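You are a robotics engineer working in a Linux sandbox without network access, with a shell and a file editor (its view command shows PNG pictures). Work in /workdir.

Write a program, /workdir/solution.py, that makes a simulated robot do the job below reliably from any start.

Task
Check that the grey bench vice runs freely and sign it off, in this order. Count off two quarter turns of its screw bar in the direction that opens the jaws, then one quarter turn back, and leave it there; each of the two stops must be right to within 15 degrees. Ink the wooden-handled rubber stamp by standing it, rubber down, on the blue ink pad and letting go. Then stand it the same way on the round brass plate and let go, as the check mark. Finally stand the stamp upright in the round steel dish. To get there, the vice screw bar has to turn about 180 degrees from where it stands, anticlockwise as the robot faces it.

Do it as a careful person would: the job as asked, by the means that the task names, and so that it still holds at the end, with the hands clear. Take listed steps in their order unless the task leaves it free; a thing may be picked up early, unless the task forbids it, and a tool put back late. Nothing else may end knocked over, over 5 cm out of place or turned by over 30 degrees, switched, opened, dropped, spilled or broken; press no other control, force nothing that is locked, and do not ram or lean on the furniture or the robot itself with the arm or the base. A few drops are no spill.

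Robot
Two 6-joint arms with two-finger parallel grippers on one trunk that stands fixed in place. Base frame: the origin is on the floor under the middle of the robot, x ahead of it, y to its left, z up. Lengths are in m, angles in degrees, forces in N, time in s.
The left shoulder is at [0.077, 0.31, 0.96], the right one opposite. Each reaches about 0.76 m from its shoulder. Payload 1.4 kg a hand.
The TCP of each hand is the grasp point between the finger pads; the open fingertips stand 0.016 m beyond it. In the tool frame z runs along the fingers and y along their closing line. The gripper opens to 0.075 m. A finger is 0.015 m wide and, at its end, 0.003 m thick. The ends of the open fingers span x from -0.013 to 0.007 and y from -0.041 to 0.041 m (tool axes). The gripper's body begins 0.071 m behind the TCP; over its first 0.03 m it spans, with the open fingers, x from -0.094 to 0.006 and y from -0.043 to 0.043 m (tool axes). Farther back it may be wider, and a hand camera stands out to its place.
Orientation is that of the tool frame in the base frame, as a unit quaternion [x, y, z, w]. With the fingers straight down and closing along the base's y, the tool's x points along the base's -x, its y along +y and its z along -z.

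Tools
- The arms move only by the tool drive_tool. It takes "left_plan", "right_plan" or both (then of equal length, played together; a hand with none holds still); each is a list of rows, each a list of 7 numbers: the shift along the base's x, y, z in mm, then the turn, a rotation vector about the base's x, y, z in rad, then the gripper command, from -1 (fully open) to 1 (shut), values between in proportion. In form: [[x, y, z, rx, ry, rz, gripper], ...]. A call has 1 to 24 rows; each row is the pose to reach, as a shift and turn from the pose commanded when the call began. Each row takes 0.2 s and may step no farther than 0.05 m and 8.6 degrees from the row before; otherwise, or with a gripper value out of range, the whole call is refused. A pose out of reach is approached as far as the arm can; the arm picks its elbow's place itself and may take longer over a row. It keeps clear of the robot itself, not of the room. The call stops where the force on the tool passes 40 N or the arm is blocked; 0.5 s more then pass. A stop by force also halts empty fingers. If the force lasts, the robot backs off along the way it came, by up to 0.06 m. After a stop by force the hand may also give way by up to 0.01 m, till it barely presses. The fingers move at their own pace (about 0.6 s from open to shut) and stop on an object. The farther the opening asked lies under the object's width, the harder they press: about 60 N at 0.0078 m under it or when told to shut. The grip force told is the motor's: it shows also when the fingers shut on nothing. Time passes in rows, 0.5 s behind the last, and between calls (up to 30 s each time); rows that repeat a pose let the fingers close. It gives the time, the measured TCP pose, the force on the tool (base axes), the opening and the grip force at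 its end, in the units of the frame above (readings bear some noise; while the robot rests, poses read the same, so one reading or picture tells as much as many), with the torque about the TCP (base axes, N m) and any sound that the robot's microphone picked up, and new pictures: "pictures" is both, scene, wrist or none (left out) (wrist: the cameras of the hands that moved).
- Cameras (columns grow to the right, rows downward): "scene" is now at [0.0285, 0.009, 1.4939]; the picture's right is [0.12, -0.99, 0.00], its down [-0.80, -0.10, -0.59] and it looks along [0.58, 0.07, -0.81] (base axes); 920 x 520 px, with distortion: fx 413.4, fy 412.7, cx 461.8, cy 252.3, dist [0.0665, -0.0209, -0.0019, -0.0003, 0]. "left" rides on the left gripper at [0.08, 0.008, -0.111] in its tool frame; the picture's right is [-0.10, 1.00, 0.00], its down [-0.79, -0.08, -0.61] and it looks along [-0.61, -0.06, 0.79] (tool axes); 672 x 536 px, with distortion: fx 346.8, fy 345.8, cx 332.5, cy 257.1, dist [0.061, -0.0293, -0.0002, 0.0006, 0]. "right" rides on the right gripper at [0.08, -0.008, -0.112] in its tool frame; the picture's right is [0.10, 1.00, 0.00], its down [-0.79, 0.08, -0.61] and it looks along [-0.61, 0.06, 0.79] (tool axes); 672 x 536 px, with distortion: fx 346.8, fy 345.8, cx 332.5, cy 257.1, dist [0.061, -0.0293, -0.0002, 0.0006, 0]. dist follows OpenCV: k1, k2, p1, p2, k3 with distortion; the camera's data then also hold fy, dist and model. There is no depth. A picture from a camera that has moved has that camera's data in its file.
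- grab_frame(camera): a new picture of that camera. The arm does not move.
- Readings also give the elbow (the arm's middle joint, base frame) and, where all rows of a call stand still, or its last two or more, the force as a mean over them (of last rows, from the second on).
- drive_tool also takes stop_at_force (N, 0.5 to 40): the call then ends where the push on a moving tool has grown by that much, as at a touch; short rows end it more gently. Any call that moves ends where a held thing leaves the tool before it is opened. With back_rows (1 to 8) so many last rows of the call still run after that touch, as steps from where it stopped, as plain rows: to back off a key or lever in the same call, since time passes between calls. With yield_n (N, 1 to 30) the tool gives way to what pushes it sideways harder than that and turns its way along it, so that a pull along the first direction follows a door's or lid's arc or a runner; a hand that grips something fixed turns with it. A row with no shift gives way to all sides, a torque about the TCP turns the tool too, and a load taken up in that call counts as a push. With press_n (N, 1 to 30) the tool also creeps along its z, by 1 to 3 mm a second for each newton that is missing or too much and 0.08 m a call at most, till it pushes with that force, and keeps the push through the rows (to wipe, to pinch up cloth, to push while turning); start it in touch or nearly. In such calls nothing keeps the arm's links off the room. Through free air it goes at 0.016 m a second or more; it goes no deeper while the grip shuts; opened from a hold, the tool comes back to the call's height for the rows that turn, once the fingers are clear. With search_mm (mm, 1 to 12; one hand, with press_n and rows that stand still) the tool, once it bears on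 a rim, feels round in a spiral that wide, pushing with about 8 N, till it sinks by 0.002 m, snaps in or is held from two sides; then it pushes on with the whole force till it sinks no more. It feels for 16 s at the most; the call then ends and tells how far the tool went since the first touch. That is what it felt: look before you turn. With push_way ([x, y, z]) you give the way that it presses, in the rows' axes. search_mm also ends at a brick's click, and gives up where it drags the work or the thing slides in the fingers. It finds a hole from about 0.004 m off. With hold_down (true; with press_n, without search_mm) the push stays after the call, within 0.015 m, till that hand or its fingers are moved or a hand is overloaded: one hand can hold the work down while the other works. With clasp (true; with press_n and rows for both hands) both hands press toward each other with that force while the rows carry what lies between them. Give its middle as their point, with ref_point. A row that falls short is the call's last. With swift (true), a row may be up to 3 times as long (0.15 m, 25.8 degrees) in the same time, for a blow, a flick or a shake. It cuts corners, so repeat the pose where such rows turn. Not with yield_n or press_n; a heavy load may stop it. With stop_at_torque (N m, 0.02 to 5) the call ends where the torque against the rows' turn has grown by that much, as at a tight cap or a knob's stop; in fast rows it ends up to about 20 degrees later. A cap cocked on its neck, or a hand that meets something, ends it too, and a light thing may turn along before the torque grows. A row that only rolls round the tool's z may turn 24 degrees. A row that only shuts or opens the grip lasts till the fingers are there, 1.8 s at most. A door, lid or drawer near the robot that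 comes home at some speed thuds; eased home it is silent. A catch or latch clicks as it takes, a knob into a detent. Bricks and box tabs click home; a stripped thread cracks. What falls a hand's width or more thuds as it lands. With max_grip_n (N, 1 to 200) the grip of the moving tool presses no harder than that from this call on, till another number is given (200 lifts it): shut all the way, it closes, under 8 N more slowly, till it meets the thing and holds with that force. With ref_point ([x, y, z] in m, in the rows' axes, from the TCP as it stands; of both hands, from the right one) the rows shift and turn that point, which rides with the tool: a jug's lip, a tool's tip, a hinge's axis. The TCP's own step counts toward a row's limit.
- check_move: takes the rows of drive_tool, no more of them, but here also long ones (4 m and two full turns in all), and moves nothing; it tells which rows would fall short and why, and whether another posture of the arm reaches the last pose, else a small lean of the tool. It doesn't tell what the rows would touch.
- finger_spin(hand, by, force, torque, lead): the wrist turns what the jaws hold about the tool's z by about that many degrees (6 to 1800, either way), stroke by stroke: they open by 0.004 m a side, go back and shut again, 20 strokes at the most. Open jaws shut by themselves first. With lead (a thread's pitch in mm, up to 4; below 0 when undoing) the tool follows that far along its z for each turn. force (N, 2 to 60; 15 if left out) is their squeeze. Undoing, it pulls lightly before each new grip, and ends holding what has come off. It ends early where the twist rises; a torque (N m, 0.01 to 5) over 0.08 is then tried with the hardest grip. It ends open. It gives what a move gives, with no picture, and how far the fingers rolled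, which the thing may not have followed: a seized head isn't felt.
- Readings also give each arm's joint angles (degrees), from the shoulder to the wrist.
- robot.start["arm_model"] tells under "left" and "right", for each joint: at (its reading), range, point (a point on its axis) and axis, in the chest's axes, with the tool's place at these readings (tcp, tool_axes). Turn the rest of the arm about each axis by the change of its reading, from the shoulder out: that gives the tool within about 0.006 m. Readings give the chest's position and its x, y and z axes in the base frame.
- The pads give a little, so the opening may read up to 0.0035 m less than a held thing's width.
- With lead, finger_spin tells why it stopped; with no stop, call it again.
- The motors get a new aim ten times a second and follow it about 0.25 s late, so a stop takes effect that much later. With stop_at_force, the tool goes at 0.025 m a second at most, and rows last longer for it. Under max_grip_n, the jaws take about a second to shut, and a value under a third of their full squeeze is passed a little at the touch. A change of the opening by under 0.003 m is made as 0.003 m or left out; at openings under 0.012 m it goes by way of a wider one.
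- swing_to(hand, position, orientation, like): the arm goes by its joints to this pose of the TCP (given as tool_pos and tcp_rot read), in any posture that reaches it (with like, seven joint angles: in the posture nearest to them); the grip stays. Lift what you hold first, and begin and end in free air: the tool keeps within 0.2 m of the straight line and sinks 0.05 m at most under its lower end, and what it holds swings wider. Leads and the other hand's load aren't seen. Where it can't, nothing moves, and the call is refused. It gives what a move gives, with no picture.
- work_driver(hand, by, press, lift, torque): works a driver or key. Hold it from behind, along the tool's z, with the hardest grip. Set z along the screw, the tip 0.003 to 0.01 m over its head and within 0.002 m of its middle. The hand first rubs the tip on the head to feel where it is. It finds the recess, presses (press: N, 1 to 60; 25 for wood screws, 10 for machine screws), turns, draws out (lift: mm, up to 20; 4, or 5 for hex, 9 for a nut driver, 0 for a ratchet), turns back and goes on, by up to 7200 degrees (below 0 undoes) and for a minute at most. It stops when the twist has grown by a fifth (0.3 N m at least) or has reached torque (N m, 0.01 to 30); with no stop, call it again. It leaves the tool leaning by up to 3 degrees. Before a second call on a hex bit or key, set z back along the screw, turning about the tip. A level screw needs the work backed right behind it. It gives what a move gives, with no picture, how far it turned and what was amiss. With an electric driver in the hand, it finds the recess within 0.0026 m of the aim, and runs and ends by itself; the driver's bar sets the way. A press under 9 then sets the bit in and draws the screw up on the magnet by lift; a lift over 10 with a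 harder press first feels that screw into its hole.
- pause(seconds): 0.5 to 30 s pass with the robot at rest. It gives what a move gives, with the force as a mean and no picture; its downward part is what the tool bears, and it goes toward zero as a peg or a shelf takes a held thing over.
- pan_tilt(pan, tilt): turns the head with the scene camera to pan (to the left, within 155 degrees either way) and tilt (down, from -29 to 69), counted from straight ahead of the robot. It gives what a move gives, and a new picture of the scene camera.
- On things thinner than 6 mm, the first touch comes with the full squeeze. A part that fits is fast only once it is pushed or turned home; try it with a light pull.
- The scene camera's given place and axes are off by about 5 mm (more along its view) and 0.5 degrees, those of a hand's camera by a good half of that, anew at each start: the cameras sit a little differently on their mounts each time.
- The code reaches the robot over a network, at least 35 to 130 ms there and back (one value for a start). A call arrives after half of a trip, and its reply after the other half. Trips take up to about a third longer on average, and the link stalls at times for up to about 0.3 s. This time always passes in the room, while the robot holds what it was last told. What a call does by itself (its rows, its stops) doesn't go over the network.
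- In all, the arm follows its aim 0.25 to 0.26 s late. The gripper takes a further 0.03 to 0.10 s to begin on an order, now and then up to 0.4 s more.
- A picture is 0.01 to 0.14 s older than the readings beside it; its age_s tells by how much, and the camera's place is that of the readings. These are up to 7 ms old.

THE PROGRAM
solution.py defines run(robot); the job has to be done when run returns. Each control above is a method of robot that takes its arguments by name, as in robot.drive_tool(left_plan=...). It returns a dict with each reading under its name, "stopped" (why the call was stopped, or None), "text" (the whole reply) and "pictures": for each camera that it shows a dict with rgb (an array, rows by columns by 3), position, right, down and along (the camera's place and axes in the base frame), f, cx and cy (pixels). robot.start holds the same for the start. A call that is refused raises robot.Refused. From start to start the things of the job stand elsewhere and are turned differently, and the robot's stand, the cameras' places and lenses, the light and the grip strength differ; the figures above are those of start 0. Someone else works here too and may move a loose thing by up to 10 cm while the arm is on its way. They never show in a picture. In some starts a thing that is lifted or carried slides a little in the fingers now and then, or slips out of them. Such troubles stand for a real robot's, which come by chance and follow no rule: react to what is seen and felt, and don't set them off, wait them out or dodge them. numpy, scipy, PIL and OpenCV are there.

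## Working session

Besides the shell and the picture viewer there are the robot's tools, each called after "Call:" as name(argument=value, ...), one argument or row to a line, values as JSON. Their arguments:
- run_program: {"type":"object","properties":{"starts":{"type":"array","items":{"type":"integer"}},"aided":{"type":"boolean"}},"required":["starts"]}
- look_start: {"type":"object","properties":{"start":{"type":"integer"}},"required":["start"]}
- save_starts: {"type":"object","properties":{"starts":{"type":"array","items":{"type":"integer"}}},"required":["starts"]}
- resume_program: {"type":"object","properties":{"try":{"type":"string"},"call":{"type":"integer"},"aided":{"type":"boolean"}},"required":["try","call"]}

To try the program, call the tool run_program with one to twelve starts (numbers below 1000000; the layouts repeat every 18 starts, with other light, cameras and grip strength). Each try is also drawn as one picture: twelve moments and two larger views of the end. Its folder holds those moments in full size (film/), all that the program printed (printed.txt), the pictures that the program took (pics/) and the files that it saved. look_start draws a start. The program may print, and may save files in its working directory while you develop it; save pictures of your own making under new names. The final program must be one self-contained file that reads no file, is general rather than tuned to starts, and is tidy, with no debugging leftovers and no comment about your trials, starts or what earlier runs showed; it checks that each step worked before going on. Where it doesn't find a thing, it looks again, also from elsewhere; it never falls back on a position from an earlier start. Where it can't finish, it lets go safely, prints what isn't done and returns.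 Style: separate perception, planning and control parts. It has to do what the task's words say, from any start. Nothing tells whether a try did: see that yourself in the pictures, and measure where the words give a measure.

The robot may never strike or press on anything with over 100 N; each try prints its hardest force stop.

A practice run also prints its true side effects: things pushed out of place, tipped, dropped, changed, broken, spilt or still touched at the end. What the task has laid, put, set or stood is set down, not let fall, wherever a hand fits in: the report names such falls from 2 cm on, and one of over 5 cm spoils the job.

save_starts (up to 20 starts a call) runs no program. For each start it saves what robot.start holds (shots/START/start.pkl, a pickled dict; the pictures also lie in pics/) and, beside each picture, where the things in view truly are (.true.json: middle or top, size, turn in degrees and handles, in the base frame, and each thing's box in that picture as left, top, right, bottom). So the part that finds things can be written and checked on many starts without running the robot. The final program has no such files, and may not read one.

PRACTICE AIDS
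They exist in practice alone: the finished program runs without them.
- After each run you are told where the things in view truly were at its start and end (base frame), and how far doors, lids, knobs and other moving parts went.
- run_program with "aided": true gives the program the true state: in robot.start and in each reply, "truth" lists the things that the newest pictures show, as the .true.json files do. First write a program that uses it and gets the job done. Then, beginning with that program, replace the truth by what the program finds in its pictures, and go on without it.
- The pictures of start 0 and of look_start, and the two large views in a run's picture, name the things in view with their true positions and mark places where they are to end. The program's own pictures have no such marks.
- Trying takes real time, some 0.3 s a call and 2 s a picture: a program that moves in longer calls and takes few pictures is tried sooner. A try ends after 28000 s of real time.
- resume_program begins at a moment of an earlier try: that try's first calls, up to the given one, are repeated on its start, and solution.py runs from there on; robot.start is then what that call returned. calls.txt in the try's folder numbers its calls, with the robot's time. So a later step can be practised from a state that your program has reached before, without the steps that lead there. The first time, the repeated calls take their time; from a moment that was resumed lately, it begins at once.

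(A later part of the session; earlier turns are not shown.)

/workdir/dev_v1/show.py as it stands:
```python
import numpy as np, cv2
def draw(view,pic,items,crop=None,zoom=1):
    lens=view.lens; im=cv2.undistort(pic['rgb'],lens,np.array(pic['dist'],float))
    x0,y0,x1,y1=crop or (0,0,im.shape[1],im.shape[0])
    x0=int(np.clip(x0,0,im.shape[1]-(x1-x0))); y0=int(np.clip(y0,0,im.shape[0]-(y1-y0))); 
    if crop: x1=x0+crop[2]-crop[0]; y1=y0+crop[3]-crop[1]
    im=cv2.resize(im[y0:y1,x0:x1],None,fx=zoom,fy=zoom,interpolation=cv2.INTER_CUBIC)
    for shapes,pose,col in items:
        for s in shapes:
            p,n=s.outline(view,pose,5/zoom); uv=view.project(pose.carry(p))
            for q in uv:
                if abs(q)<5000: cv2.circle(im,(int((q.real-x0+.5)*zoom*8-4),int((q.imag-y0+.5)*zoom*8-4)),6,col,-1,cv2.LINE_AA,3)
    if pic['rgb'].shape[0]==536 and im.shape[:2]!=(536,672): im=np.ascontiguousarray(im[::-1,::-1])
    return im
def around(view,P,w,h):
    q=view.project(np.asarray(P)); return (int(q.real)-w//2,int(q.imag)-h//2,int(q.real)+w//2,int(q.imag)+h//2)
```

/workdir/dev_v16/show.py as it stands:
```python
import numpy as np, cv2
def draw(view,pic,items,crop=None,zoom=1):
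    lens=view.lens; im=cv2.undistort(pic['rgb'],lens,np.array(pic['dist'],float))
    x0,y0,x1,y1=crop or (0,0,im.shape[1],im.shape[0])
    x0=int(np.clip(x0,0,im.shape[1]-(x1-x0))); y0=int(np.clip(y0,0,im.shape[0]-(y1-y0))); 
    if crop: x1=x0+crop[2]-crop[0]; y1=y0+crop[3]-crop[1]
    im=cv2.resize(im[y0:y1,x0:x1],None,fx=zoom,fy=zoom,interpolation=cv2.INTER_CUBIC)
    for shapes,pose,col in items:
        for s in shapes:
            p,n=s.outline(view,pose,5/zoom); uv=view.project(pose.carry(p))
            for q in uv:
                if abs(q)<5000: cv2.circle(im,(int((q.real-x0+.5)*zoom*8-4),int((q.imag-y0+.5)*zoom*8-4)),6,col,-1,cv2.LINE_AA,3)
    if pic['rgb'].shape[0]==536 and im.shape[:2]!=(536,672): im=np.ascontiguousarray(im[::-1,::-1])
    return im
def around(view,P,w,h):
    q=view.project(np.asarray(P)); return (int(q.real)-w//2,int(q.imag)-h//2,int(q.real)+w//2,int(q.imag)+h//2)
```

```bash
cd /workdir && cat dev/c_plan.py
```

```text
# ======================================================================================
# Planning
# ======================================================================================

CAMERA_IN_HAND = np.array([0.08, 0.0, -0.111])
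SHOULDER_ROOM = 0.093            # the hand's camera can come no nearer to the shoulder
JOINT_LAG = np.array([0.8, 1.8, 1.8, 1.6, 0.9, 0.9])         # the most that friction and sag account for


class Kinematics:
    """Closed-form model of one arm: a swivel, three parallel hinges and a two-axis wrist."""

    def __init__(self, start, hand):
        model, joints = start["arm_model"][hand], [0, 1, 3, 4, 5, 6]
        chest = np.array(start["chest position"])
        self.at = np.array(model["at"])[joints]
        self.limits = np.array(model["range"])[joints]
        self.points = np.array(model["point"])[joints] + chest
        self.axes = unit(np.array(model["axis"])[joints])
        self.tool = Pose(np.array(model["tcp"]) + chest, np.array(model["tool_axes"]).T)
        swivel, shoulder, elbow, hinge, bend, roll = self.points
        wrist = bend + self.axes[4] * ((roll - bend) @ self.axes[4])
        forearm = hinge - elbow
        self.mirror = np.sign(self.axes[0, 2])
        self.base = np.array([swivel[0], swivel[1], shoulder[2]])
        self.setback = np.linalg.norm((shoulder - swivel)[:2])
        self.links = [np.linalg.norm(v) for v in (elbow - shoulder, forearm, wrist - hinge)]
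        self.wrist = self.tool.R.T @ (wrist - self.tool.p)
        self.kink = self.at[1] + self.at[2] - np.degrees(np.arctan2(np.hypot(*forearm[:2]), forearm[2]))

    def forward(self, angles):
        moved = Pose(np.zeros(3))
        for point, axis, change in zip(self.points, self.axes, angles - self.at):
            spin = about(axis, change)
            moved = moved @ Pose(point - spin @ point, spin)
        return moved @ self.tool

    def inverse(self, pose):
        """Joint angles, and by how far the arm is short of full stretch."""
        upper, fore, last = self.links
        wrist = pose.p + pose.R @ self.wrist - self.base
        out = unit(wrist * [1, 1, 0])
        across = np.cross(UP, out)
        side = np.sum(pose.R[..., 2] * across, -1)
        link = unit(pose.R[..., 2] - side[..., None] * across)
        hinge = wrist - last * link
        ahead, height = np.sum(hinge * out, -1) - self.setback, hinge[..., 2]
        span = np.hypot(ahead, height)
        bend = np.arccos(np.clip((span ** 2 - upper ** 2 - fore ** 2) / (2 * upper * fore), -1, 1))
        q2 = np.degrees(np.arctan2(ahead, height) - np.arctan2(fore * np.sin(bend), upper + fore * np.cos(bend)))
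        q3 = np.degrees(bend) + self.kink
        q4 = wrap(np.degrees(np.arctan2(np.sum(link * out, -1), link[..., 2])) - q2 - q3)
        pivot = np.cross(across, link)
        q1, q5, q6 = self.mirror * np.degrees([
            np.arctan2(out[..., 1], out[..., 0]), -np.arcsin(np.clip(side, -1, 1)),
            np.arctan2(-np.sum(pose.R[..., 1] * pivot, -1), np.sum(pose.R[..., 0] * pivot, -1))])
        return np.stack([q1, q2, q3, q4, 90 + q5, q6], -1), upper + fore - span

    def room(self, pose):
        """Least room in degrees to a joint's limit, to full stretch, or from the hand's camera
        to the shoulder; 2 mm count as one degree."""
        angles, slack = self.inverse(pose)
        limits = np.minimum(angles - self.limits[:, 0], self.limits[:, 1] - angles).min(-1)
        camera = np.maximum(pose.p + pose.R @ CAMERA_IN_HAND - self.base, [-np.inf, -np.inf, 0])
        return np.minimum(limits, np.minimum(slack, np.linalg.norm(camera, axis=-1) - SHOULDER_ROOM) / 0.002)

    def lead(self, goal, aim, pose):
        """The pose to command for a goal if each joint goes on trailing as it trails its aim now."""
        lag = np.clip(self.inverse(aim)[0] - self.inverse(pose)[0], -JOINT_LAG, JOINT_LAG)
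        return self.forward(self.inverse(goal)[0] + lag)

    def heading_to(self, point):
        return float(np.degrees(np.arctan2(point[1] - self.base[1], point[0] - self.base[0])))

    def sweep(self, start, goal):
        """Poses on the way from one pose to another by evenly turning joints."""
        first, last = self.inverse(start)[0], self.inverse(goal)[0]
        count = int(np.ceil(np.abs(last - first).max() / 5)) + 1
        return [self.forward(first + (last - first) * k / count) for k in range(1, count)] + [goal]


# The open hand as balls in the tool frame: x, y, z, radius.
HAND_BALLS = np.array([
    [0.000, 0.038, 0.008, 0.008], [0.000, -0.038, 0.008, 0.008],
    [-0.012, 0.046, -0.030, 0.020], [-0.012, -0.046, -0.030, 0.020],
    [-0.022, 0.052, -0.060, 0.028], [-0.022, -0.052, -0.060, 0.028],
    [-0.044, 0.000, -0.100, 0.055], [-0.044, 0.000, -0.166, 0.045],
    [0.040, 0.000, -0.120, 0.015], [0.088, 0.000, -0.121, 0.024]])

KNOB_IN_HAND = np.array([-0.007, 0.0, -0.009])
BALL_IN_HAND = np.array([-0.003, 0.0, -0.002])
STANDOFF = 0.07                  # a grasp begins and ends this far back along the fingers
TRAVEL_Z = 1.06                  # height at which an empty hand passes over everything
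TILTS = np.arange(20.0, 61.0, 5.0)
HEADINGS = np.arange(-120.0, 121.0, 5.0)
PAD_SKEW = 10.0                  # the stamp may stand this much askew on the pad
SLOPES = (-8.0, 190.0)           # the pinched end of the bar stays between these angles


def gaps_to_things(points, layout):
    """Distance from each point to the nearest of the pad, the plate, the dish and the vice."""
    gaps = []
    for thing, inner, outer, top in ((layout.pad, 0.0, PAD_RADIUS, PAD_Z + 0.002),
                                     (layout.plate, 0.0, PLATE_RADIUS, PLATE_Z),
                                     (layout.dish, DISH_RADIUS - 0.008, DISH_RADIUS, DISH_RIM_Z)):
        if thing is not None:
            radius = np.linalg.norm(points[..., :2] - thing.p[:2], axis=-1)
            gaps.append(np.hypot(np.maximum(0, np.maximum(inner - radius, radius - outer)),
                                 np.maximum(0, points[..., 2] - top)))
    local = (points - layout.vice.p) @ layout.vice.R
    for middle, half in (([0.085, 0, 0], [0.10, 0.040, 0.085]), ([0.075, 0, 0], [0.03, 0.078, 0.078])):
        gaps.append(np.linalg.norm(np.maximum(np.abs(local - middle) - half, 0), axis=-1))
    return np.min(gaps, 0)


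def hand_balls(pose):
    return pose.p[..., None, :] + np.einsum("...ij,kj->...ki", pose.R, HAND_BALLS[:, :3])


def clearance(pose, layout):
    """Least distance between the open hand and the bench or the known things on it."""
    balls = hand_balls(pose)
    return (np.minimum(balls[..., 2] - BENCH_Z, gaps_to_things(balls, layout)) - HAND_BALLS[:, 3]).min(-1)


def overhang(pose, layout):
    """How far the fingers come into the space over the clutter, whose height isn't known."""
    distances = layout.clutter.query(hand_balls(pose)[..., :6, :2])[0]
    return np.maximum(HAND_BALLS[:6, 3] + 0.005 - distances, 0).max(-1)


def hidden(pose, point, layout):
    """How nearly the known things come between the hand's camera and a point, from 0 to 1."""
    camera = (pose.p + pose.R @ CAMERA_IN_HAND)[..., None, :]
    line = camera + np.linspace(0, 0.7, 15)[:, None] * (point - camera)
    return np.clip(1 - gaps_to_things(line, layout).min(-1) / 0.012, 0, 1)


def park_pose(arm):
    heading = -50.0 * arm.mirror
    place = arm.base * [1, 1, 0] + about(UP, heading) @ [0.30, 0, TRAVEL_Z]
    return Pose(place, tool_axes(heading, 30.0))


def overhead(pose):
    """The pose at travelling height from which the hand comes down to a given one."""
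    lifted = pose.backed(STANDOFF + 0.02)
    rise = np.maximum(TRAVEL_Z - lifted.p[..., 2], 0)
    return Pose(lifted.p + rise[..., None] * UP, turn(-0.2 * pose.R[..., 1]) @ pose.R)


def knob_grasp(knob, axes):
    """Tool pose that takes the stamp's knob at a given point."""
    return Pose(knob - axes @ KNOB_IN_HAND, axes)


def grasp_costs(arm, foot, layout):
    """Cost of holding a standing stamp at each tilt and heading; infinite where it can't be."""
    tilt, heading = (values.ravel() for values in np.meshgrid(TILTS, HEADINGS, indexing="ij"))
    grasp = knob_grasp(foot + KNOB_Z * UP, tool_axes(heading, tilt))
    poses = [grasp, grasp.shifted(0.065 * UP), grasp.backed(STANDOFF), overhead(grasp)]
    room = np.min([arm.room(pose) for pose in poses], 0)
    clear = np.min([clearance(pose, layout) for pose in poses], 0)
    aside = np.abs(heading - arm.heading_to(foot))
    cost = (0.15 * np.maximum(0, 18 - room) + 100 * np.maximum(0, 0.03 - clear) + 100 * overhang(grasp, layout)
            + 5 * hidden(grasp, foot, layout) + ((tilt - 32) / 22) ** 2 + (aside / 60) ** 2)
    for place, axes in layout.missed:
        if np.linalg.norm(place - foot) < 0.02:
            cost += 5 * (grasp.R[..., 2] @ axes[:, 2] > np.cos(np.radians(14)))
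    return np.where((room > 6) & (clear > 0.010) & (aside < 80), cost, np.inf).reshape(len(TILTS), -1)


def carry_height(layout, start, goal):
    """Height of the stamp's rubber at which it passes over all that lies between two points."""
    way, height = np.linspace(start, goal, 20), PAD_Z + 0.028
    for thing, middle, radius, top in ((layout.dish, [0, 0, 0], DISH_RADIUS, DISH_RIM_Z),
                                       (layout.vice, [0.08, 0, 0], 0.085, HUB_Z + 0.078)):
        if thing is not None and np.linalg.norm((way - thing.carry(middle))[:, :2], axis=1).min() < radius + STAMP_RADIUS + 0.01:
            height = max(height, top + 0.034)
    return height


@dataclass
class Transfer:
    """One carry of the stamp: the hand, the tool's axes at the grasp, and where to."""
    hand: str
    axes: np.ndarray
    goal: Pose
    final: bool


def transfer_costs(start, end):
    """For two sets of grasp costs: the cheapest carry for each change of the stamp's yaw.

    Changes go in steps of HEADINGS, modulo the half turn that leaves the stamp the same.
    Gives the costs and the (hand, tilt, first heading, last heading) that they belong to.
    """
    steps = int(round(180 / (HEADINGS[1] - HEADINGS[0])))
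    first, last = np.meshgrid(np.arange(len(HEADINGS)), np.arange(len(HEADINGS)), indexing="ij")
    change = (last - first) % steps
    costs, ways = np.full(steps, np.inf), [None] * steps
    for hand in start:
        both = start[hand][:, :, None] + end[hand][:, None, :]
        best, tilt = both.min(0) + np.abs(HEADINGS[last] - HEADINGS[first]) / 200, both.argmin(0)
        for i, j in zip(*np.nonzero(np.isfinite(best))):
            if best[i, j] < costs[change[i, j]]:
                costs[change[i, j]] = best[i, j]
                ways[change[i, j]] = (hand, TILTS[tilt[i, j]], HEADINGS[i], HEADINGS[j])
    return costs, ways


def plan_transfer(arms, layout, target, aligned):
    """The next carry that brings the stamp to a target (in line with it, if aligned).

    Where no single grasp serves at both ends, the stamp goes by way of a bare spot of the
    bench, at which it is taken anew, once or twice, by either hand.
    """
    stamp, step, regrasp = layout.stamp, HEADINGS[1] - HEADINGS[0], 4.0

    def costs_at(foot):
        return {hand: grasp_costs(arm, foot, layout) for hand, arm in arms.items()}

    def transfer(way, foot, final):
        hand, tilt, first, last = way
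        return Transfer(hand, tool_axes(first, tilt), standing(*foot, stamp.yaw + last - first), final)

    def effort(start, goal):
        return 10 * np.linalg.norm(goal - start) + 100 * (carry_height(layout, start, goal) - PAD_Z)

    def chained(carry, onward):
        """Cost to the end from each yaw, by one carry and what follows it."""
        return np.array([np.min(carry + np.roll(onward, -k)) for k in range(len(carry))])

    here, there = costs_at(stamp.p), costs_at(target.p)
    direct, ways = transfer_costs(here, there)
    skew = np.abs(wrap(stamp.yaw + step * np.arange(len(direct)) - target.yaw, 180)) * aligned
    ending = np.where(skew <= PAD_SKEW, (skew / 6) ** 2, np.inf)
    best = np.argmin(direct + ending)
    least, choice = (direct + ending)[best], None
    if np.isfinite(least):
        choice = transfer(ways[best], target.p, True)
    if least < regrasp:
        return choice
    for spot in [*layout.bare, stamp.p]:
        between = costs_at(spot)
        first, ways = transfer_costs(here, between)
        onward = chained(transfer_costs(between, there)[0], ending)
        onward = np.minimum(onward, regrasp + chained(transfer_costs(between, between)[0], onward))
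        total = first + onward + regrasp + effort(stamp.p, spot) + effort(spot, target.p) - effort(stamp.p, target.p)
        if total.min() < least:
            least, choice = total.min(), transfer(ways[np.argmin(total)], spot, False)
    if choice is None:
        raise Trouble("no hand can take the stamp there")
    return choice


def stands_on(stamp, surface, aligned):
    """Whether the stamp stands well within a surface (and in line with it, if aligned)."""
    local = surface.inverse() @ stamp
    if aligned:
        return abs(local.p[0]) < 0.022 and abs(local.p[1]) < 0.018 and abs(wrap(local.yaw, 180)) < 2.5 * PAD_SKEW
    return np.linalg.norm(local.p) < 0.022


def ball_at(slope):
    return BAR_BALL * np.array([0, -np.cos(np.radians(slope)), np.sin(np.radians(slope))])


def bar_grasp(vice, slope, fingers):
    """Tool pose that pinches the end of the screw bar that stands at a slope."""
    closing = unit(np.cross(vice.R @ ball_at(slope), fingers))
    axes = np.column_stack([np.cross(closing, fingers), closing, fingers])
    return Pose(vice.carry(ball_at(slope)) - axes @ BALL_IN_HAND, axes)


def bar_lookouts(arm, vice, slope):
    """Tool poses close over one end of the bar from which the hand's camera faces the vice."""
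    shifts = [[0, 0, 0], [0, -0.03, 0.015], [-0.005, 0.03, 0.015], [0, -0.06, 0.015], [-0.01, 0, 0.04], [0, -0.08, 0.03]]
    places = vice.carry([-0.045, 0, 0.075] + ball_at(slope) * [0, 0.7, 0.15] + shifts)
    poses = [Pose(place, tool_axes((vice.yaw + arm.heading_to(place)) / 2, 45.0)) for place in places]
    poses = [pose for pose in poses if min(arm.room(pose), arm.room(overhead(pose))) > 4]
    if not poses:
        raise Trouble("the hand can't get a view of the screw bar")
    return poses


def plan_crank(arms, vice):
    """The hand and the direction of its fingers, as square to the bar as the joints allow."""
    best, choice = -np.inf, None
    for hand, arm in arms.items():
        for _, tilt, aside in grid([0], np.arange(36.0, 53.0, 4.0), np.arange(-25.0, 26.0, 5.0)):
            fingers = tool_axes(vice.yaw + aside, tilt)[:, 2]
            poses = [bar_grasp(vice, slope, fingers) for slope in np.linspace(*SLOPES, 12)]
            room = min(min(arm.room(pose), arm.room(pose.backed(0.04))) for pose in poses)
            merit = min(room, 10) + 0.3 * tilt - 0.1 * abs(aside)
            if room > 2 and merit > best:
                best, choice = merit, (hand, fingers)
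    if choice is None:
        raise Trouble("the screw bar is out of reach")
    return choice
```

```bash
cd /workdir && cat dev/d_arm.py dev/e_job.py
```

```text
# ======================================================================================
# Control
# ======================================================================================

FULL_GAP = 0.075
FULL_GRIP = 200
ATTEMPTS = 7
HEAD_POSES = ((0, 56), (-15, 52), (12, 60), (-30, 60), (0, 45))          # pan and tilt


class Arm:
    """One arm. Keeps track of the commanded pose, which drive_tool's rows start from."""

    def __init__(self, robot, hand):
        self.robot, self.hand = robot, hand
        self.model = Kinematics(robot.start, hand)
        self.reply = robot.start
        self.aim = self.pose
        self.opening = FULL_GAP

    @property
    def pose(self):
        return Pose(np.array(self.reply[self.hand + "_tool_pos"]),
                    Rotation.from_quat(self.reply[self.hand + "_tcp_rot"]).as_matrix())

    @property
    def gap(self):
        return self.reply[self.hand + "_finger_gap"]

    def follow(self, poses, step=0.04, hold=0, **options):
        """Go through the poses in straight lines, in steps of a given length."""
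        way = [self.aim]
        for pose in poses:
            begin = way[-1]
            count = int(np.ceil(max(np.linalg.norm(pose.p - begin.p) / step,
                                    np.linalg.norm(turn_of(pose.R @ begin.R.T)) / (3.3 * step), 1e-6)))
            way += [begin.toward(pose, k / count) for k in range(1, count + 1)]
        way = way[1:] + way[-1:] * hold
        for first in range(0, len(way), 24):
            part = way[first:first + 24]
            rows = [[*(1000 * (pose.p - self.aim.p)).tolist(), *turn_of(pose.R @ self.aim.R.T).tolist(),
                     1 - 2 * self.opening / FULL_GAP] for pose in part]
            self.reply = self.robot.drive_tool(**{self.hand + "_plan": rows}, **options)
            stopped, short = self.reply["stopped"], "out of reach" in self.reply["text"]
            if short:
                self.rest_at(self.pose)
            if stopped or short:
                self.aim = self.pose
                raise Trouble(stopped or f"a pose is out of the {self.hand} hand's reach")
            self.aim = part[-1]

    def rest_at(self, pose):
        """Set the commanded pose outright."""
        with suppress(self.robot.Refused):
            self.reply = self.robot.swing_to(hand=self.hand, position=pose.p.tolist(),
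                                             orientation=Rotation.from_matrix(pose.R).as_quat().tolist(),
                                             like=self.reply[self.hand + "_joint angles"])

    def reach(self, pose, within, step=0.02, tries=5, **options):
        """Go to a pose, taking up the joints' friction and sag till the readings are there."""
        for _ in range(tries):
            if self.pose.distance(pose) < within:
                return
            self.follow([self.model.lead(pose, self.aim, self.pose)], step, **options)
            step = min(step, 0.008)

    def travel(self, pose):
        self.follow(self.model.sweep(self.aim, pose))

    def set_fingers(self, opening, **options):
        self.opening = opening
        with suppress(Trouble):
            self.follow([self.aim], hold=3, **options)

    def look(self):
        self.follow([self.aim], pictures="wrist")
        return View(self.reply["pictures"][self.hand])

    def withdraw(self):
        """Draw the empty hand back and up, and out of the head camera's view."""
        if self.aim.p[2] < TRAVEL_Z - 0.02:
            try:
                self.follow([overhead(self.aim)], step=0.025)
            except Trouble:
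                self.follow([self.aim.shifted((TRAVEL_Z - self.aim.p[2]) * UP)], step=0.025)
        self.opening = FULL_GAP
        self.travel(park_pose(self.model))


class Crank:
    """Turns the screw bar by the ball at one of its ends."""
    OPENING, SQUEEZE, PUSH = 0.04, 20, 25

    def __init__(self, arm, fingers, vice, angle):
        self.arm, self.fingers, self.vice = arm, fingers, vice
        self.felt = None             # where the arm's own readings put the vice
        self.angle = angle           # of the bar, counted on through whole turns
        self.end = 0.0               # what the slope of the end in use lacks of that angle

    def approach(self):
        self.arm.opening = self.OPENING
        self.arm.travel(overhead(bar_lookouts(self.arm.model, self.vice, self.angle - self.end)[0]))
        self.sight()

    def sight(self):
        """Measure the bar's angle, and the way to the vice, with the hand's camera."""
        for lookout in bar_lookouts(self.arm.model, self.vice, self.angle - self.end):
            with suppress(Trouble):
                self.arm.follow([lookout], step=0.03)
            view = self.arm.look()
            view.hide([self.arm.pose.carry(part) for part in finger_parts(self.arm.gap)])
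            seen = locate_bar(view, self.vice, self.angle)
            if seen:
                (vice, self.angle), hand = seen, self.arm.pose.p
                felt = Pose(hand + self.vice.R @ vice.R.T @ (vice.p - hand), self.vice.R)
                self.felt = felt if self.felt is None else self.felt.toward(felt, 0.4)
                return
        raise Trouble("the screw bar can't be made out")

    def turn_to(self, goal):
        way = np.sign(goal - self.angle)
        for _ in range(ATTEMPTS):
            slope = self.angle - self.end
            if not SLOPES[0] <= goal - self.end <= SLOPES[1] and SLOPES[0] <= slope - 180 * way <= SLOPES[1]:
                self.end += 180 * way
                self.sight()
            self.stroke(np.clip(goal - self.end, *SLOPES))
            self.sight()
            if -9 < way * (goal - self.angle) < 6:
                return
        raise Trouble("the screw bar doesn't come to its stop")

    def stroke(self, goal):
        """Pinch the bar's end, lead it round to a slope, let go and back off."""
        arm, start = self.arm, self.angle - self.end
        arm.follow([self.grasp(start).backed(0.04)], step=0.03)
        try:
            arm.reach(self.grasp(start), 0.002, step=0.015, stop_at_force=self.PUSH)
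            arm.set_fingers(0.0, max_grip_n=self.SQUEEZE)
            for slopes in np.array_split(np.linspace(start, goal, int(abs(goal - start) / 5) + 2)[1:],
                                         int(abs(goal - start) / 100) + 1):
                self.lead(slopes)
            for _ in range(2):
                lag = goal - (self.angle - self.end)
                if 1.5 < np.sign(goal - start) * lag < 12:
                    slopes = slopes[-1:] + 0.75 * lag
                    self.lead(slopes)
        except Trouble as trouble:
            print(f"Taking the screw bar anew: {trouble}.")
        arm.set_fingers(self.OPENING, max_grip_n=FULL_GRIP)
        arm.follow([self.grasp(self.angle - self.end).backed(0.04)], step=0.015)

    def lead(self, slopes):
        """Lead the pinched end through these slopes. Where it draws the hand tells where the hub is."""
        if not 0.004 < self.arm.gap < 0.016:
            raise Trouble("it isn't between the pads")
        try:
            self.arm.follow([self.grasp(slope) for slope in slopes], stop_at_force=self.PUSH)
        finally:
            ball = self.felt.inverse().carry(self.arm.pose.carry(BALL_IN_HAND))
            self.angle = self.end + 90 + np.degrees(np.arctan2(ball[1], ball[2]))
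        self.felt = self.felt @ Pose(0.6 * (ball * [0, 1, 1] - ball_at(self.angle - self.end)))

    def grasp(self, slope):
        return bar_grasp(self.felt, slope, self.fingers)


class Carry:
    """Takes the stamp by its knob and stands it somewhere else."""

    def __init__(self, arm, layout, axes):
        self.arm, self.layout = arm, layout
        self.axes = axes             # the tool's axes that keep the stamp as it is meant to be
        self.held = None             # the stamp's pose in the hand
        self.origin = None           # where the stamp stood
        self.bias = None             # by how much the arm's own readings put things too high

    @property
    def holding(self):
        return self.held is not None and 0.012 < self.arm.gap < 0.04

    @property
    def stamp(self):
        return self.arm.pose @ self.held

    def pick_up(self):
        arm, stamp = self.arm, self.layout.stamp

        def grasp():
            return knob_grasp(stamp.carry(KNOB_Z * UP), self.axes)

        def seen(spread):
            pose = locate(arm.look(), STAMP, stamp, spread, 0.40)
            if pose is None:
                raise Trouble("the stamp isn't where it was")
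            return pose

        arm.travel(overhead(grasp()))
        arm.follow([grasp().backed(STANDOFF)])
        stamp = seen(ROUGHLY)
        arm.follow([grasp().backed(0.045), grasp()], step=0.02)
        arm.reach(grasp(), 0.004, step=0.008)
        stamp = seen(CLOSELY)
        arm.reach(grasp(), 0.002, step=0.008)
        arm.set_fingers(0.0)
        self.bias = (stamp.p[2] - self.layout.stamp.p[2]) * UP
        self.origin, self.held = stamp.shifted(-self.bias), arm.pose.inverse() @ stamp
        if not self.holding:
            raise Trouble("the fingers missed the knob")

    def bring(self, foot, within, **how):
        """Move the stamp's rubber to a point."""
        self.arm.reach(Pose(foot - self.axes @ self.held.p, self.axes), within, **how)
        if not self.holding:
            raise Trouble("the stamp slipped out of the fingers")

    def set_down(self, goal, shapes=None):
        """Stand the stamp at a goal. With shapes, the goal is the middle of a surface that looks so."""
        height = carry_height(self.layout, self.stamp.p, goal.p) * UP + self.bias
        self.bring(self.stamp.p * [1, 1, 0] + height, 0.005)
        if self.stamp.p[2] < height[2] - 0.008:
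            raise Trouble("the stamp doesn't come up high enough")
        self.axes = about(UP, wrap(goal.yaw - self.stamp.yaw)) @ self.axes
        self.bring(goal.p * [1, 1, 0] + height, 0.006)
        goal = self.sight(goal.shifted(self.bias), shapes, ROUGHLY)
        self.bring(goal.p + (self.stamp.p[2] - goal.p[2]) * UP, 0.008)
        self.bring(goal.p + 0.012 * UP, 0.003, step=0.012)
        goal = self.sight(goal, shapes, CLOSELY)
        self.bring(goal.p + 0.012 * UP, 0.005, step=0.008)
        self.touch_down(goal.p - (0.002 if shapes else 0.006) * UP)

    def sight(self, goal, shapes, spread):
        """Look how the stamp sits in the hand, allow for its lean, and give the goal as it is seen."""
        view = self.arm.look()
        for how in (CLOSELY, LOOSELY):
            stamp = locate(view, STAMP, self.stamp, how, 0.40)
            if stamp is not None:
                self.held = self.arm.pose.inverse() @ stamp
                break
        if shapes:
            view.hide([self.stamp.carry(part) for part in STAMP_HULL])
            goal = locate(view, shapes, goal, spread, 0.5)
            if goal is None:
                raise Trouble("the place for the stamp isn't where it was")
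        lean = np.cross(self.axes @ self.held.R[:, 2], goal.R[:, 2])
        if np.linalg.norm(lean) > np.radians(7):
            self.axes = turn(lean) @ self.axes
        return goal

    def touch_down(self, foot):
        """Lower the stamp till it bears on what is under it, and let go."""
        with suppress(Trouble):
            self.bring(foot, 0.0015, step=0.006, tries=3)
        self.held = None
        self.arm.set_fingers(FULL_GAP)


class Job:
    def __init__(self, robot):
        self.robot = robot
        self.arms = {hand: Arm(robot, hand) for hand in ("left", "right")}
        self.models = {hand: arm.model for hand, arm in self.arms.items()}
        self.layout = Layout()

    def survey(self, find, *needed):
        """Look with the head camera, in one direction after another, till the things are found."""
        for pan, tilt in HEAD_POSES:
            found = find(View(self.robot.pan_tilt(pan=pan, tilt=tilt)["pictures"]["scene"]))
            self.layout = replace(self.layout, **found)
            needed = [name for name in needed if name not in found]
            if not needed:
                return self.layout
        raise Trouble(f"the {needed[0]} can't be found")

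    def work_vice(self):
        for arm in self.arms.values():
            arm.follow([arm.aim.shifted(0.10 * UP)])
            arm.travel(park_pose(arm.model))
        layout = self.survey(survey_vice, "vice")
        hand, fingers = plan_crank(self.models, layout.vice)
        crank = Crank(self.arms[hand], fingers, layout.vice, layout.bar)
        try:
            crank.approach()
            stop = 0.25 * layout.bar + 0.75 * crank.angle + 180
            crank.turn_to(stop)
            crank.turn_to((stop + crank.angle) / 2 - 90)
        finally:
            crank.arm.withdraw()

    def stand_stamp(self, name):
        """Stand the stamp on the pad, on the plate or in the dish, and see that it stands there."""
        placed, aligned = False, name == "pad"
        for _ in range(ATTEMPTS):
            layout = self.survey(lambda view: survey_bench(view, self.layout), "stamp", name)
            surface = getattr(layout, name)
            if placed and stands_on(layout.stamp, surface, aligned):
                return
            transfer = plan_transfer(self.models, layout, surface, aligned)
            placed = self.carry_stamp(transfer, SURFACES[name][0] if transfer.final else None) and transfer.final
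        raise Trouble(f"the stamp doesn't come to stand on the {name}")

    def carry_stamp(self, transfer, shapes):
        """Carry out one transfer; true if it went through. If not, the stamp is put back."""
        carry = Carry(self.arms[transfer.hand], self.layout, transfer.axes)
        try:
            carry.pick_up()
            carry.set_down(transfer.goal, shapes)
            return True
        except Trouble as trouble:
            print(f"Looking again: {trouble}.")
            if carry.holding:
                carry.set_down(carry.origin)
            else:
                self.layout.missed += ((self.layout.stamp.p, transfer.axes),)
            return False
        finally:
            if carry.holding:
                carry.touch_down(carry.stamp.p * [1, 1, 0] + BENCH_Z * UP)
            carry.arm.withdraw()


def run(robot):
    job = Job(robot)
    steps = {"turning the vice's screw bar": job.work_vice,
             "inking the stamp": lambda: job.stand_stamp("pad"),
             "stamping the plate": lambda: job.stand_stamp("plate"),
             "standing the stamp in the dish": lambda: job.stand_stamp("dish")}
    for index, step in enumerate(steps.values()):
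        try:
            step()
        except (Trouble, robot.Refused) as trouble:
            print(f"Stopped: {trouble}. Not done: {', '.join(list(steps)[index:])}.")
            return
    print("The vice is checked and signed off.")
```

```bash
cd /workdir && cat dev/rec.py; ls dev; cat dev/x_rod.py; cat dev/look.py; cat dev/t47.sh; ls runs | tail -30
```

```text
import pickle, sys, time
np.set_printoptions(precision=1, suppress=True, linewidth=170)
TRACE = []; EXTRA = False
def note(*a): TRACE.append(' '.join(str(x) for x in a))
def stack():
    f, names = sys._getframe(2), []
    while f:
        if f.f_code.co_name not in ('follow', 'call', 'run', 'real_run', '<lambda>', '<module>', 'wrapped') and f.f_globals is globals(): names.append(f.f_code.co_name)
        f = f.f_back
    return '.'.join(names[::-1][-3:])
class Recorder:
    def __init__(s, robot): s._r = robot; s.start = robot.start; s.Refused = robot.Refused; s.log = [('start', 'start', robot.start)]
    def __getattr__(s, n):
        f = getattr(s._r, n)
        def call(**k):
            tag = stack()
            if EXTRA and (tag.endswith('lead') or k.get('max_grip_n') == 20): k['pictures'] = 'wrist'
            rep = f(**k); s.log.append((n, tag, rep))
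            if rep['stopped']: note('  STOP', len(s.log) - 1, tag, rep['stopped'][:110])
            for l in rep['text'].split('\n'):
                if 'reach' in l or 'sound' in l or 'heard' in l: note('  NOTE', len(s.log) - 1, tag, l[:150])
            if rep.get('pictures'):
                T = {t['name']: t for t in (rep.get('truth') or [])}; b = T.get('vice screw bar'); t = T.get('rubber stamp')
                note(f"#{len(s.log) - 1} t{rep.get('time_s')} {tag}", f"TRUE bar {b['now']}" if b and 'vice' in tag + 'vice' * ('turn' in tag or 'approach' in tag) else f"TRUE {t['centre']} yaw {t['yaw']} tilt {t['tilt']} z {t['foot_top_z'][0]}" if t else '')
            return rep
        return call
    def save(s):
        out = []
        for n, t, r in s.log:
            r = dict(r); r['pictures'] = {c: {**{k: v for k, v in p.items() if k != 'rgb'}, 'png': cv2.imencode('.png', p['rgb'])[1]} for c, p in (r.get('pictures') or {}).items()}
            out.append((n, t, r))
        pickle.dump(out, open('log.pkl', 'wb')); open('trace.txt', 'w').write('\n'.join(TRACE) + '\n')
        pickle.dump(CALLS, open('finds.pkl', 'wb'))
CALLS = []
def kind(shapes): return {id(STAMP[0]): 'stamp', id(PAD[0]): 'pad', id(PLATE[0]): 'plate', id(DISH[0]): 'dish', id(VICE[0]): 'vice'}.get(id(shapes[0]), '?')
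def spy(name, report, owner=None):
    real = getattr(owner, name) if owner else globals()[name]
    def wrapped(*a, **k):
        out = real(*a, **k); report(out, *a, **k); return out
    setattr(owner, name, wrapped) if owner else globals().__setitem__(name, wrapped)
def _near(m, view, shapes, e, spread, *a):
    CALLS.append((len(REC.log) - 1, kind(shapes), e.p, e.R, m.pose.p, m.pose.R, m.score, spread))
    if kind(shapes) != 'vice': TRACE[-1] += f" | {kind(shapes)} {m.score:.2f} d{(1000 * (m.pose.p - e.p)).round().astype(int).tolist()} r{np.degrees(turn_of(m.pose.R @ e.R.T)).round().astype(int).tolist()}".replace(', ', ',')
def add(s): TRACE[-1] += ' | ' + s
spy('find_near', _near)
spy('find_on_bench', lambda m, v, s, *a: add(f"{kind(s)} {m.score:.2f} {m.pose.p[0]:.3f},{m.pose.p[1]:.3f}" + (f" y{m.pose.yaw:.0f}" if kind(s) in ('pad', 'stamp') else '')))
spy('bar_angle', lambda o, v, p, e, w: add(f"angle {e:.0f}>{o[0]:.1f} lead {o[1]:.2f}"))
spy('plan_transfer', lambda T, *a: note(f"  plan {T.hand} tilt {np.degrees(np.arccos(-T.axes[2, 2])):.0f} head {np.degrees(np.arctan2(T.axes[1, 2], T.axes[0, 2])):.0f} to {T.goal.p[0]:.3f},{T.goal.p[1]:.3f} yaw {T.goal.yaw:.0f} final {T.final}"))
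spy('sight', lambda o, c: add(f"felt{(1000 * (c.felt.p - c.vice.p)).round().astype(int)}"), Crank)
def _lead(o, c, slopes):
    b = c.felt.inverse().carry(c.arm.pose.carry(BALL_IN_HAND)); add(f"lead {slopes[-1]:.0f}:{c.angle:.0f} r{1000 * np.hypot(b[1], b[2]):.0f} x{1000 * b[0]:.0f} g{1000 * c.arm.gap:.1f}")
spy('lead', _lead, Crank)
spy('set_fingers', lambda o, a, opening, **k: opening == 0 and add(f"gap {1000 * a.gap:.1f}"), Arm)
def _reach(o, a, pose, within, *x, **k):
    e = 1000 * (a.pose.p - pose.p)
    if np.linalg.norm(e) > 1000 * within: add(f"miss{e.round().astype(int).tolist()}".replace(', ', ','))
spy('reach', _reach, Arm)
def _aim(o, a, *x, **k): REC.log[-1][2]['aim'] = a.aim.p.round(4).tolist()
spy('follow', _aim, Arm)
real_run = run
def run(robot):
    global REC
    REC = Recorder(robot)
    try: real_run(REC)
    finally: REC.save()
a_head.py
b_see.py
c_plan.py
calib.py
calls.py
cam.py
d_arm.py
data.py
e1.py
e2.py
e3.py
e4.py
e5.py
e6.py
e_job.py
env.py
heads.pkl
kin.py
lib.py
load.py
look.py
mkset.py
old_aided_solution.py
pix.pkl
rec.py
rep.py
sheet.py
show.py
t1.py
t10.py
t11.py
t12.py
t13.py
t14.py
t15.py
t16.py
t17.py
t18.py
t19.py
t2.py
t20.py
t21.py
t22.py
t23.py
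t24.py
t25.py
t26.py
t27.py
t28.py
t29.py
t3.py
t30.py
t31.py
t32.py
t4.py
t40.py
t41.py
t42.py
t43.py
t44.py
t45.py
t46.py
t46.sh
t47.py
t47.sh
t48.py
t49.py
t5.py
t50.py
t51.py
t52.py
t53.py
t6.py
t7.py
t8.py
t9.py
tr.sh
x_cage.py
x_rod.py

BAR_BALL = 0.061
BALL_IN_HAND = np.array([0.0, 0.0, 0.001])
EXTRA = True
def real_run(robot):
    Job(robot).work_vice()
# usage: look.py run:index[:zoomed] ...   draws the fits logged for these calls
exec(open('/workdir/dev/env.py').read())
SH=dict(stamp=STAMP[:1],pad=PAD,plate=PLATE,dish=DISH,vice=VICE); ims=[]; cache={}
args=[a for a in sys.argv[1:] if ':' in a]; scale=float(next((a for a in sys.argv[1:] if ':' not in a),0.62))
for a in args:
    run,idx=a.split(':')
    if run not in cache: cache[run]=(load(run),pickle.load(open(f'/workdir/runs/{run}/finds.pkl','rb')))
    log,F=cache[run]
    for i in map(int,idx.split(',')):
        for c,p in log[i][2]['pictures'].items():
            v=View(p); last={}
            for f in F:
                if f[0]==i: last[f[1]]=(SH.get(f[1],STAMP[:1]),Pose(f[4],f[5]),(0,255,0))
            ims.append((f'{run} #{i}',draw(v,p,last.values())))
sheet(ims,min(len(ims),3 if scale<.7 else 2),scale)
cd /workdir; export OMP_NUM_THREADS=1; python3 dev/t47.py 0 $1 & python3 dev/t47.py 1 $1; wait
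python3 - <<'P'
import pickle,numpy as np
R=pickle.load(open('/tmp/h0.pkl','rb'))+pickle.load(open('/tmp/h1.pkl','rb'))
for key in sorted({r[1:3] for r in R}):
    X=[r for r in R if r[1:3]==key]; A=np.array([r[3:] for r in X]); q=lambda c,p:np.percentile(A[:,c],p).round(2)
    print(*key,len(X),'old',q(0,[0,5,50]),'new',q(1,[0,5,50]),'depth',q(2,[0,5,50,95,100]),'across',q(3,[50,95,100]),'rot',q(4,[50,95,100]))
    print('   low',' '.join(f'{r[0]}:{r[4]:.2f}' for r in sorted(X,key=lambda r:r[4])[:5]),'| off',' '.join(f'{r[0]}:{r[5]:.0f},{r[6]:.0f},{r[7]:.0f}°' for r in X if abs(r[5])>4 or r[6]>2.5 or r[7]>4)[:250])
P
017_start304
017_start305
017_start306
017_start307
017_start308
017_start309
017_start310
017_start311
021_start1
021_start10
021_start11
021_start13
021_start15
021_start16
021_start18
021_start20
021_start3
021_start38
021_start56
021_start6
022_start11
022_start20
022_start300
022_start308
022_start310
023_start11
023_start20
023_start300
023_start308
023_start310
```

```bash
cd /workdir && cat dev/t47.py dev/env.py; cat runs/021_start20/trace.txt | cut -c1-260 | tail -32
```

```text
# re-fit logged hand pictures; compare with the logged fits
exec(open('/workdir/dev/env.py').read())
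if len(sys.argv)>2: exec(open(sys.argv[2]).read())
SH=dict(stamp=STAMP,pad=PAD,plate=PLATE,dish=DISH); R=[]
for k,d in enumerate(sorted(glob.glob('/workdir/runs/01[5-7]*'))):
    if k%2!=int(sys.argv[1]): continue
    run=os.path.basename(d); log=load(run); F=pickle.load(open(d+'/finds.pkl','rb')); G={}
    for f in F:
        if f[1] in SH: G.setdefault((f[0],f[1]),[]).append(f)
    last=None
    for (i,kind),fs in G.items():
        p=next(iter(log[i][2]['pictures'].values())); v=View(p)
        if kind!='stamp': v.hide([last.carry(q) for q in STAMP_HULL])
        sc=[]; real=find_near
        def find_near(*a):
            m=real(*a); sc.append(m); return m
        locate(v,SH[kind],Pose(fs[0][2],fs[0][3]),fs[0][7],0.0); find_near=real; m=sc[-1]; o=fs[-1]
        if kind=='stamp': last=m.pose
        e=m.pose.p-o[4]; ray=unit(o[4]-v.camera.p)
        R.append((f'{run[9:]}#{i}',kind,log[i][1].split('.')[0],o[6],m.score,1000*e@ray,1000*np.linalg.norm(e-ray*(e@ray)),np.degrees(np.linalg.norm(turn_of(m.pose.R@o[5].T)))))
pickle.dump(R,open(f'/tmp/h{sys.argv[1]}.pkl','wb'))
import sys,time; sys.path.insert(0,'/workdir/dev')
for f in('a_head','b_see','c_plan'): exec(open(f'/workdir/dev/{f}.py').read())
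from data import *
from show import *
np.set_printoptions(precision=4,suppress=True,linewidth=170)
def truths(T):
    g=lambda n,k='centre':next((t for t in T if t['name']==n and k in t),None); o={}
    t=g('vice screw bar')
    if t: o['vice']=Pose(np.array(t['handles'][0])); o['angle']=t['now']
    t=g('rubber stamp')
    if t:
        up=unit(np.array(t['handles'][0])-t['centre']) if t['tilt']>8 else UP
        o['stamp']=standing(*(np.array(t['centre'])-0.039*up),t['yaw']); o['tilt']=t['tilt']
    t=g('ink pad','top')
    if t: o['pad']=standing(*t['top'],t['yaw'])
    t=g('brass blanking plate')
    if t: o['plate']=standing(*t['centre'][:2],PLATE_Z)
    t=g('steel parts dish')
    if t: o['dish']=standing(*t['centre'][:2],DISH_FLOOR_Z)
    return o
def heads(part=None):
    for k,(n,p,P) in enumerate(pickle.load(open('/workdir/dev/heads.pkl','rb'))):
        if part is None or k%2==int(part): yield n,{**p,'rgb':cv2.imdecode(p['rgb'],1)},{k:Pose(*q) for k,q in P.items()}
def mask(v,parts,grow=0):
    m=np.zeros(v.valid.shape,np.uint8)
    for part in parts:
        s=v.project(part); cv2.fillConvexPoly(m,cv2.convexHull(np.round(np.column_stack([s.real,s.imag])).astype(np.int32)),1)
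    k=np.ones((2*abs(grow)+1,)*2,np.uint8)
    return (cv2.dilate(m,k) if grow>0 else cv2.erode(m,k))>0
#47 t121.9 pick_up.seen.look  | stamp 0.73 d[0,-17,3] r[-3,-3,2] | stamp 0.73 d[0,0,0] r[-3,-3,2]
#50 t126.2 pick_up.seen.look  | stamp 0.70 d[1,1,-2] r[-1,0,0] | gap 28.8
#56 t135.6 set_down.sight.look  | stamp 0.63 d[0,1,0] r[0,0,0]
#59 t139.3 set_down.sight.look  | stamp 0.61 d[0,0,0] r[0,0,1] | miss[3,1,6]
#66 t152.9 stand_stamp.survey  | pad 0.92 0.523,0.053 y119 | plate 0.93 0.484,-0.094 | dish 0.79 0.597,-0.272 | stamp 0.90 0.600,-0.101 y131
  plan right tilt 45 head 40 to 0.523,0.053 yaw 121 final True
#69 t160.6 pick_up.seen.look  | stamp 0.71 d[1,-16,3] r[-2,-3,5] | stamp 0.71 d[0,0,0] r[-3,-3,5]
#72 t165.5 pick_up.seen.look  | stamp 0.71 d[0,1,-2] r[-1,0,-1] | miss[-2,-1,-4] | gap 28.8
#83 t179.2 set_down.sight.look  | stamp 0.64 d[-1,2,0] r[0,0,1] | pad 0.38 d[8,-15,5] r[-1,-1,0] | pad 0.42 d[0,0,0] r[0,-1,0]
#85 t183.9 set_down.sight.look  | stamp 0.64 d[0,0,0] r[0,0,0]
#88 t187.5 set_down.sight.look  | stamp 0.64 d[0,0,0] r[0,0,0] | miss[5,2,5]
#95 t201.1 stand_stamp.survey  | pad 0.92 0.523,0.053 y119 | plate 0.93 0.484,-0.094 | dish 0.79 0.597,-0.271 | stamp 0.90 0.605,-0.096 y130
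  plan right tilt 45 head 35 to 0.523,0.053 yaw 120 final True
#98 t208.9 pick_up.seen.look  | stamp 0.72 d[0,-16,3] r[-3,-3,6] | stamp 0.72 d[0,0,0] r[-3,-3,6]
#101 t213.7 pick_up.seen.look  | stamp 0.68 d[1,0,-2] r[-1,0,-1] | gap 28.8
#109 t224.8 set_down.sight.look  | stamp 0.65 d[1,1,0] r[0,0,0] | pad 0.85 d[8,-16,5] r[-1,0,1] | pad 0.85 d[0,0,1] r[0,0,1]
#114 t230.7 set_down.sight.look  | stamp 0.61 d[0,0,0] r[0,0,0] | pad 0.89 d[-1,-3,-3] r[-2,-2,1] | miss[1,2,3]
#121 t244.6 stand_stamp.survey  | pad 0.71 0.522,0.051 y118 | plate 0.93 0.484,-0.094 | dish 0.79 0.597,-0.272 | stamp 0.90 0.535,0.055 y119
#122 t246.5 stand_stamp.survey  | pad 0.71 0.522,0.051 y118 | plate 0.93 0.484,-0.094 | dish 0.79 0.597,-0.272 | stamp 0.90 0.535,0.055 y119
  plan right tilt 45 head 35 to 0.484,-0.094 yaw 119 final True
#125 t254.8 pick_up.seen.look  | stamp 0.55 d[0,-18,6] r[-2,-3,1] | stamp 0.55 d[-1,-1,0] r[-2,-3,1]
#128 t259.6 pick_up.seen.look  | stamp 0.57 d[1,0,-2] r[-1,0,0] | gap 28.8
#134 t267.4 set_down.sight.look  | stamp 0.51 d[1,1,0] r[-1,0,0] | plate 0.89 d[8,-18,0] r[-3,-2,0] | plate 0.89 d[-1,-1,0] r[-2,-2,0]
#138 t272.2 set_down.sight.look  | stamp 0.52 d[0,1,0] r[0,1,0] | plate 0.81 d[-3,3,-3] r[-1,-1,0] | miss[3,2,3]
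#145 t284.3 stand_stamp.survey  | pad 0.92 0.523,0.053 y119 | plate 0.84 0.483,-0.094 | dish 0.79 0.597,-0.272 | stamp 0.88 0.489,-0.094 y114
#146 t286.3 stand_stamp.survey  | pad 0.92 0.523,0.053 y119 | plate 0.84 0.483,-0.094 | dish 0.79 0.597,-0.272 | stamp 0.88 0.489,-0.094 y114
  plan right tilt 35 head 15 to 0.597,-0.272 yaw 104 final True
#149 t293.3 pick_up.seen.look  | stamp 0.56 d[3,-16,4] r[-1,-2,3] | stamp 0.57 d[0,0,0] r[-2,-2,3]
#152 t298.6 pick_up.seen.look  | stamp 0.55 d[-2,-1,-2] r[-1,0,1] | gap 29.1
#161 t310.7 set_down.sight.look  | stamp 0.51 d[-1,0,1] r[0,0,1] | dish 0.85 d[-2,-22,1] r[-4,0,0] | dish 0.85 d[0,0,0] r[-4,0,-1]
#166 t318.1 set_down.sight.look  | stamp 0.48 d[1,0,0] r[0,0,1] | dish 0.78 d[-2,3,-1] r[0,-1,0] | miss[1,0,1]
#173 t330.1 stand_stamp.survey  | pad 0.91 0.523,0.053 y119 | plate 0.93 0.484,-0.094 | dish 0.76 0.598,-0.272 | stamp 0.87 0.606,-0.278 y107
```

```bash
cd /workdir && python3 dev/look.py 021_start20:83,109 1.0
```

```text
(no output)
```

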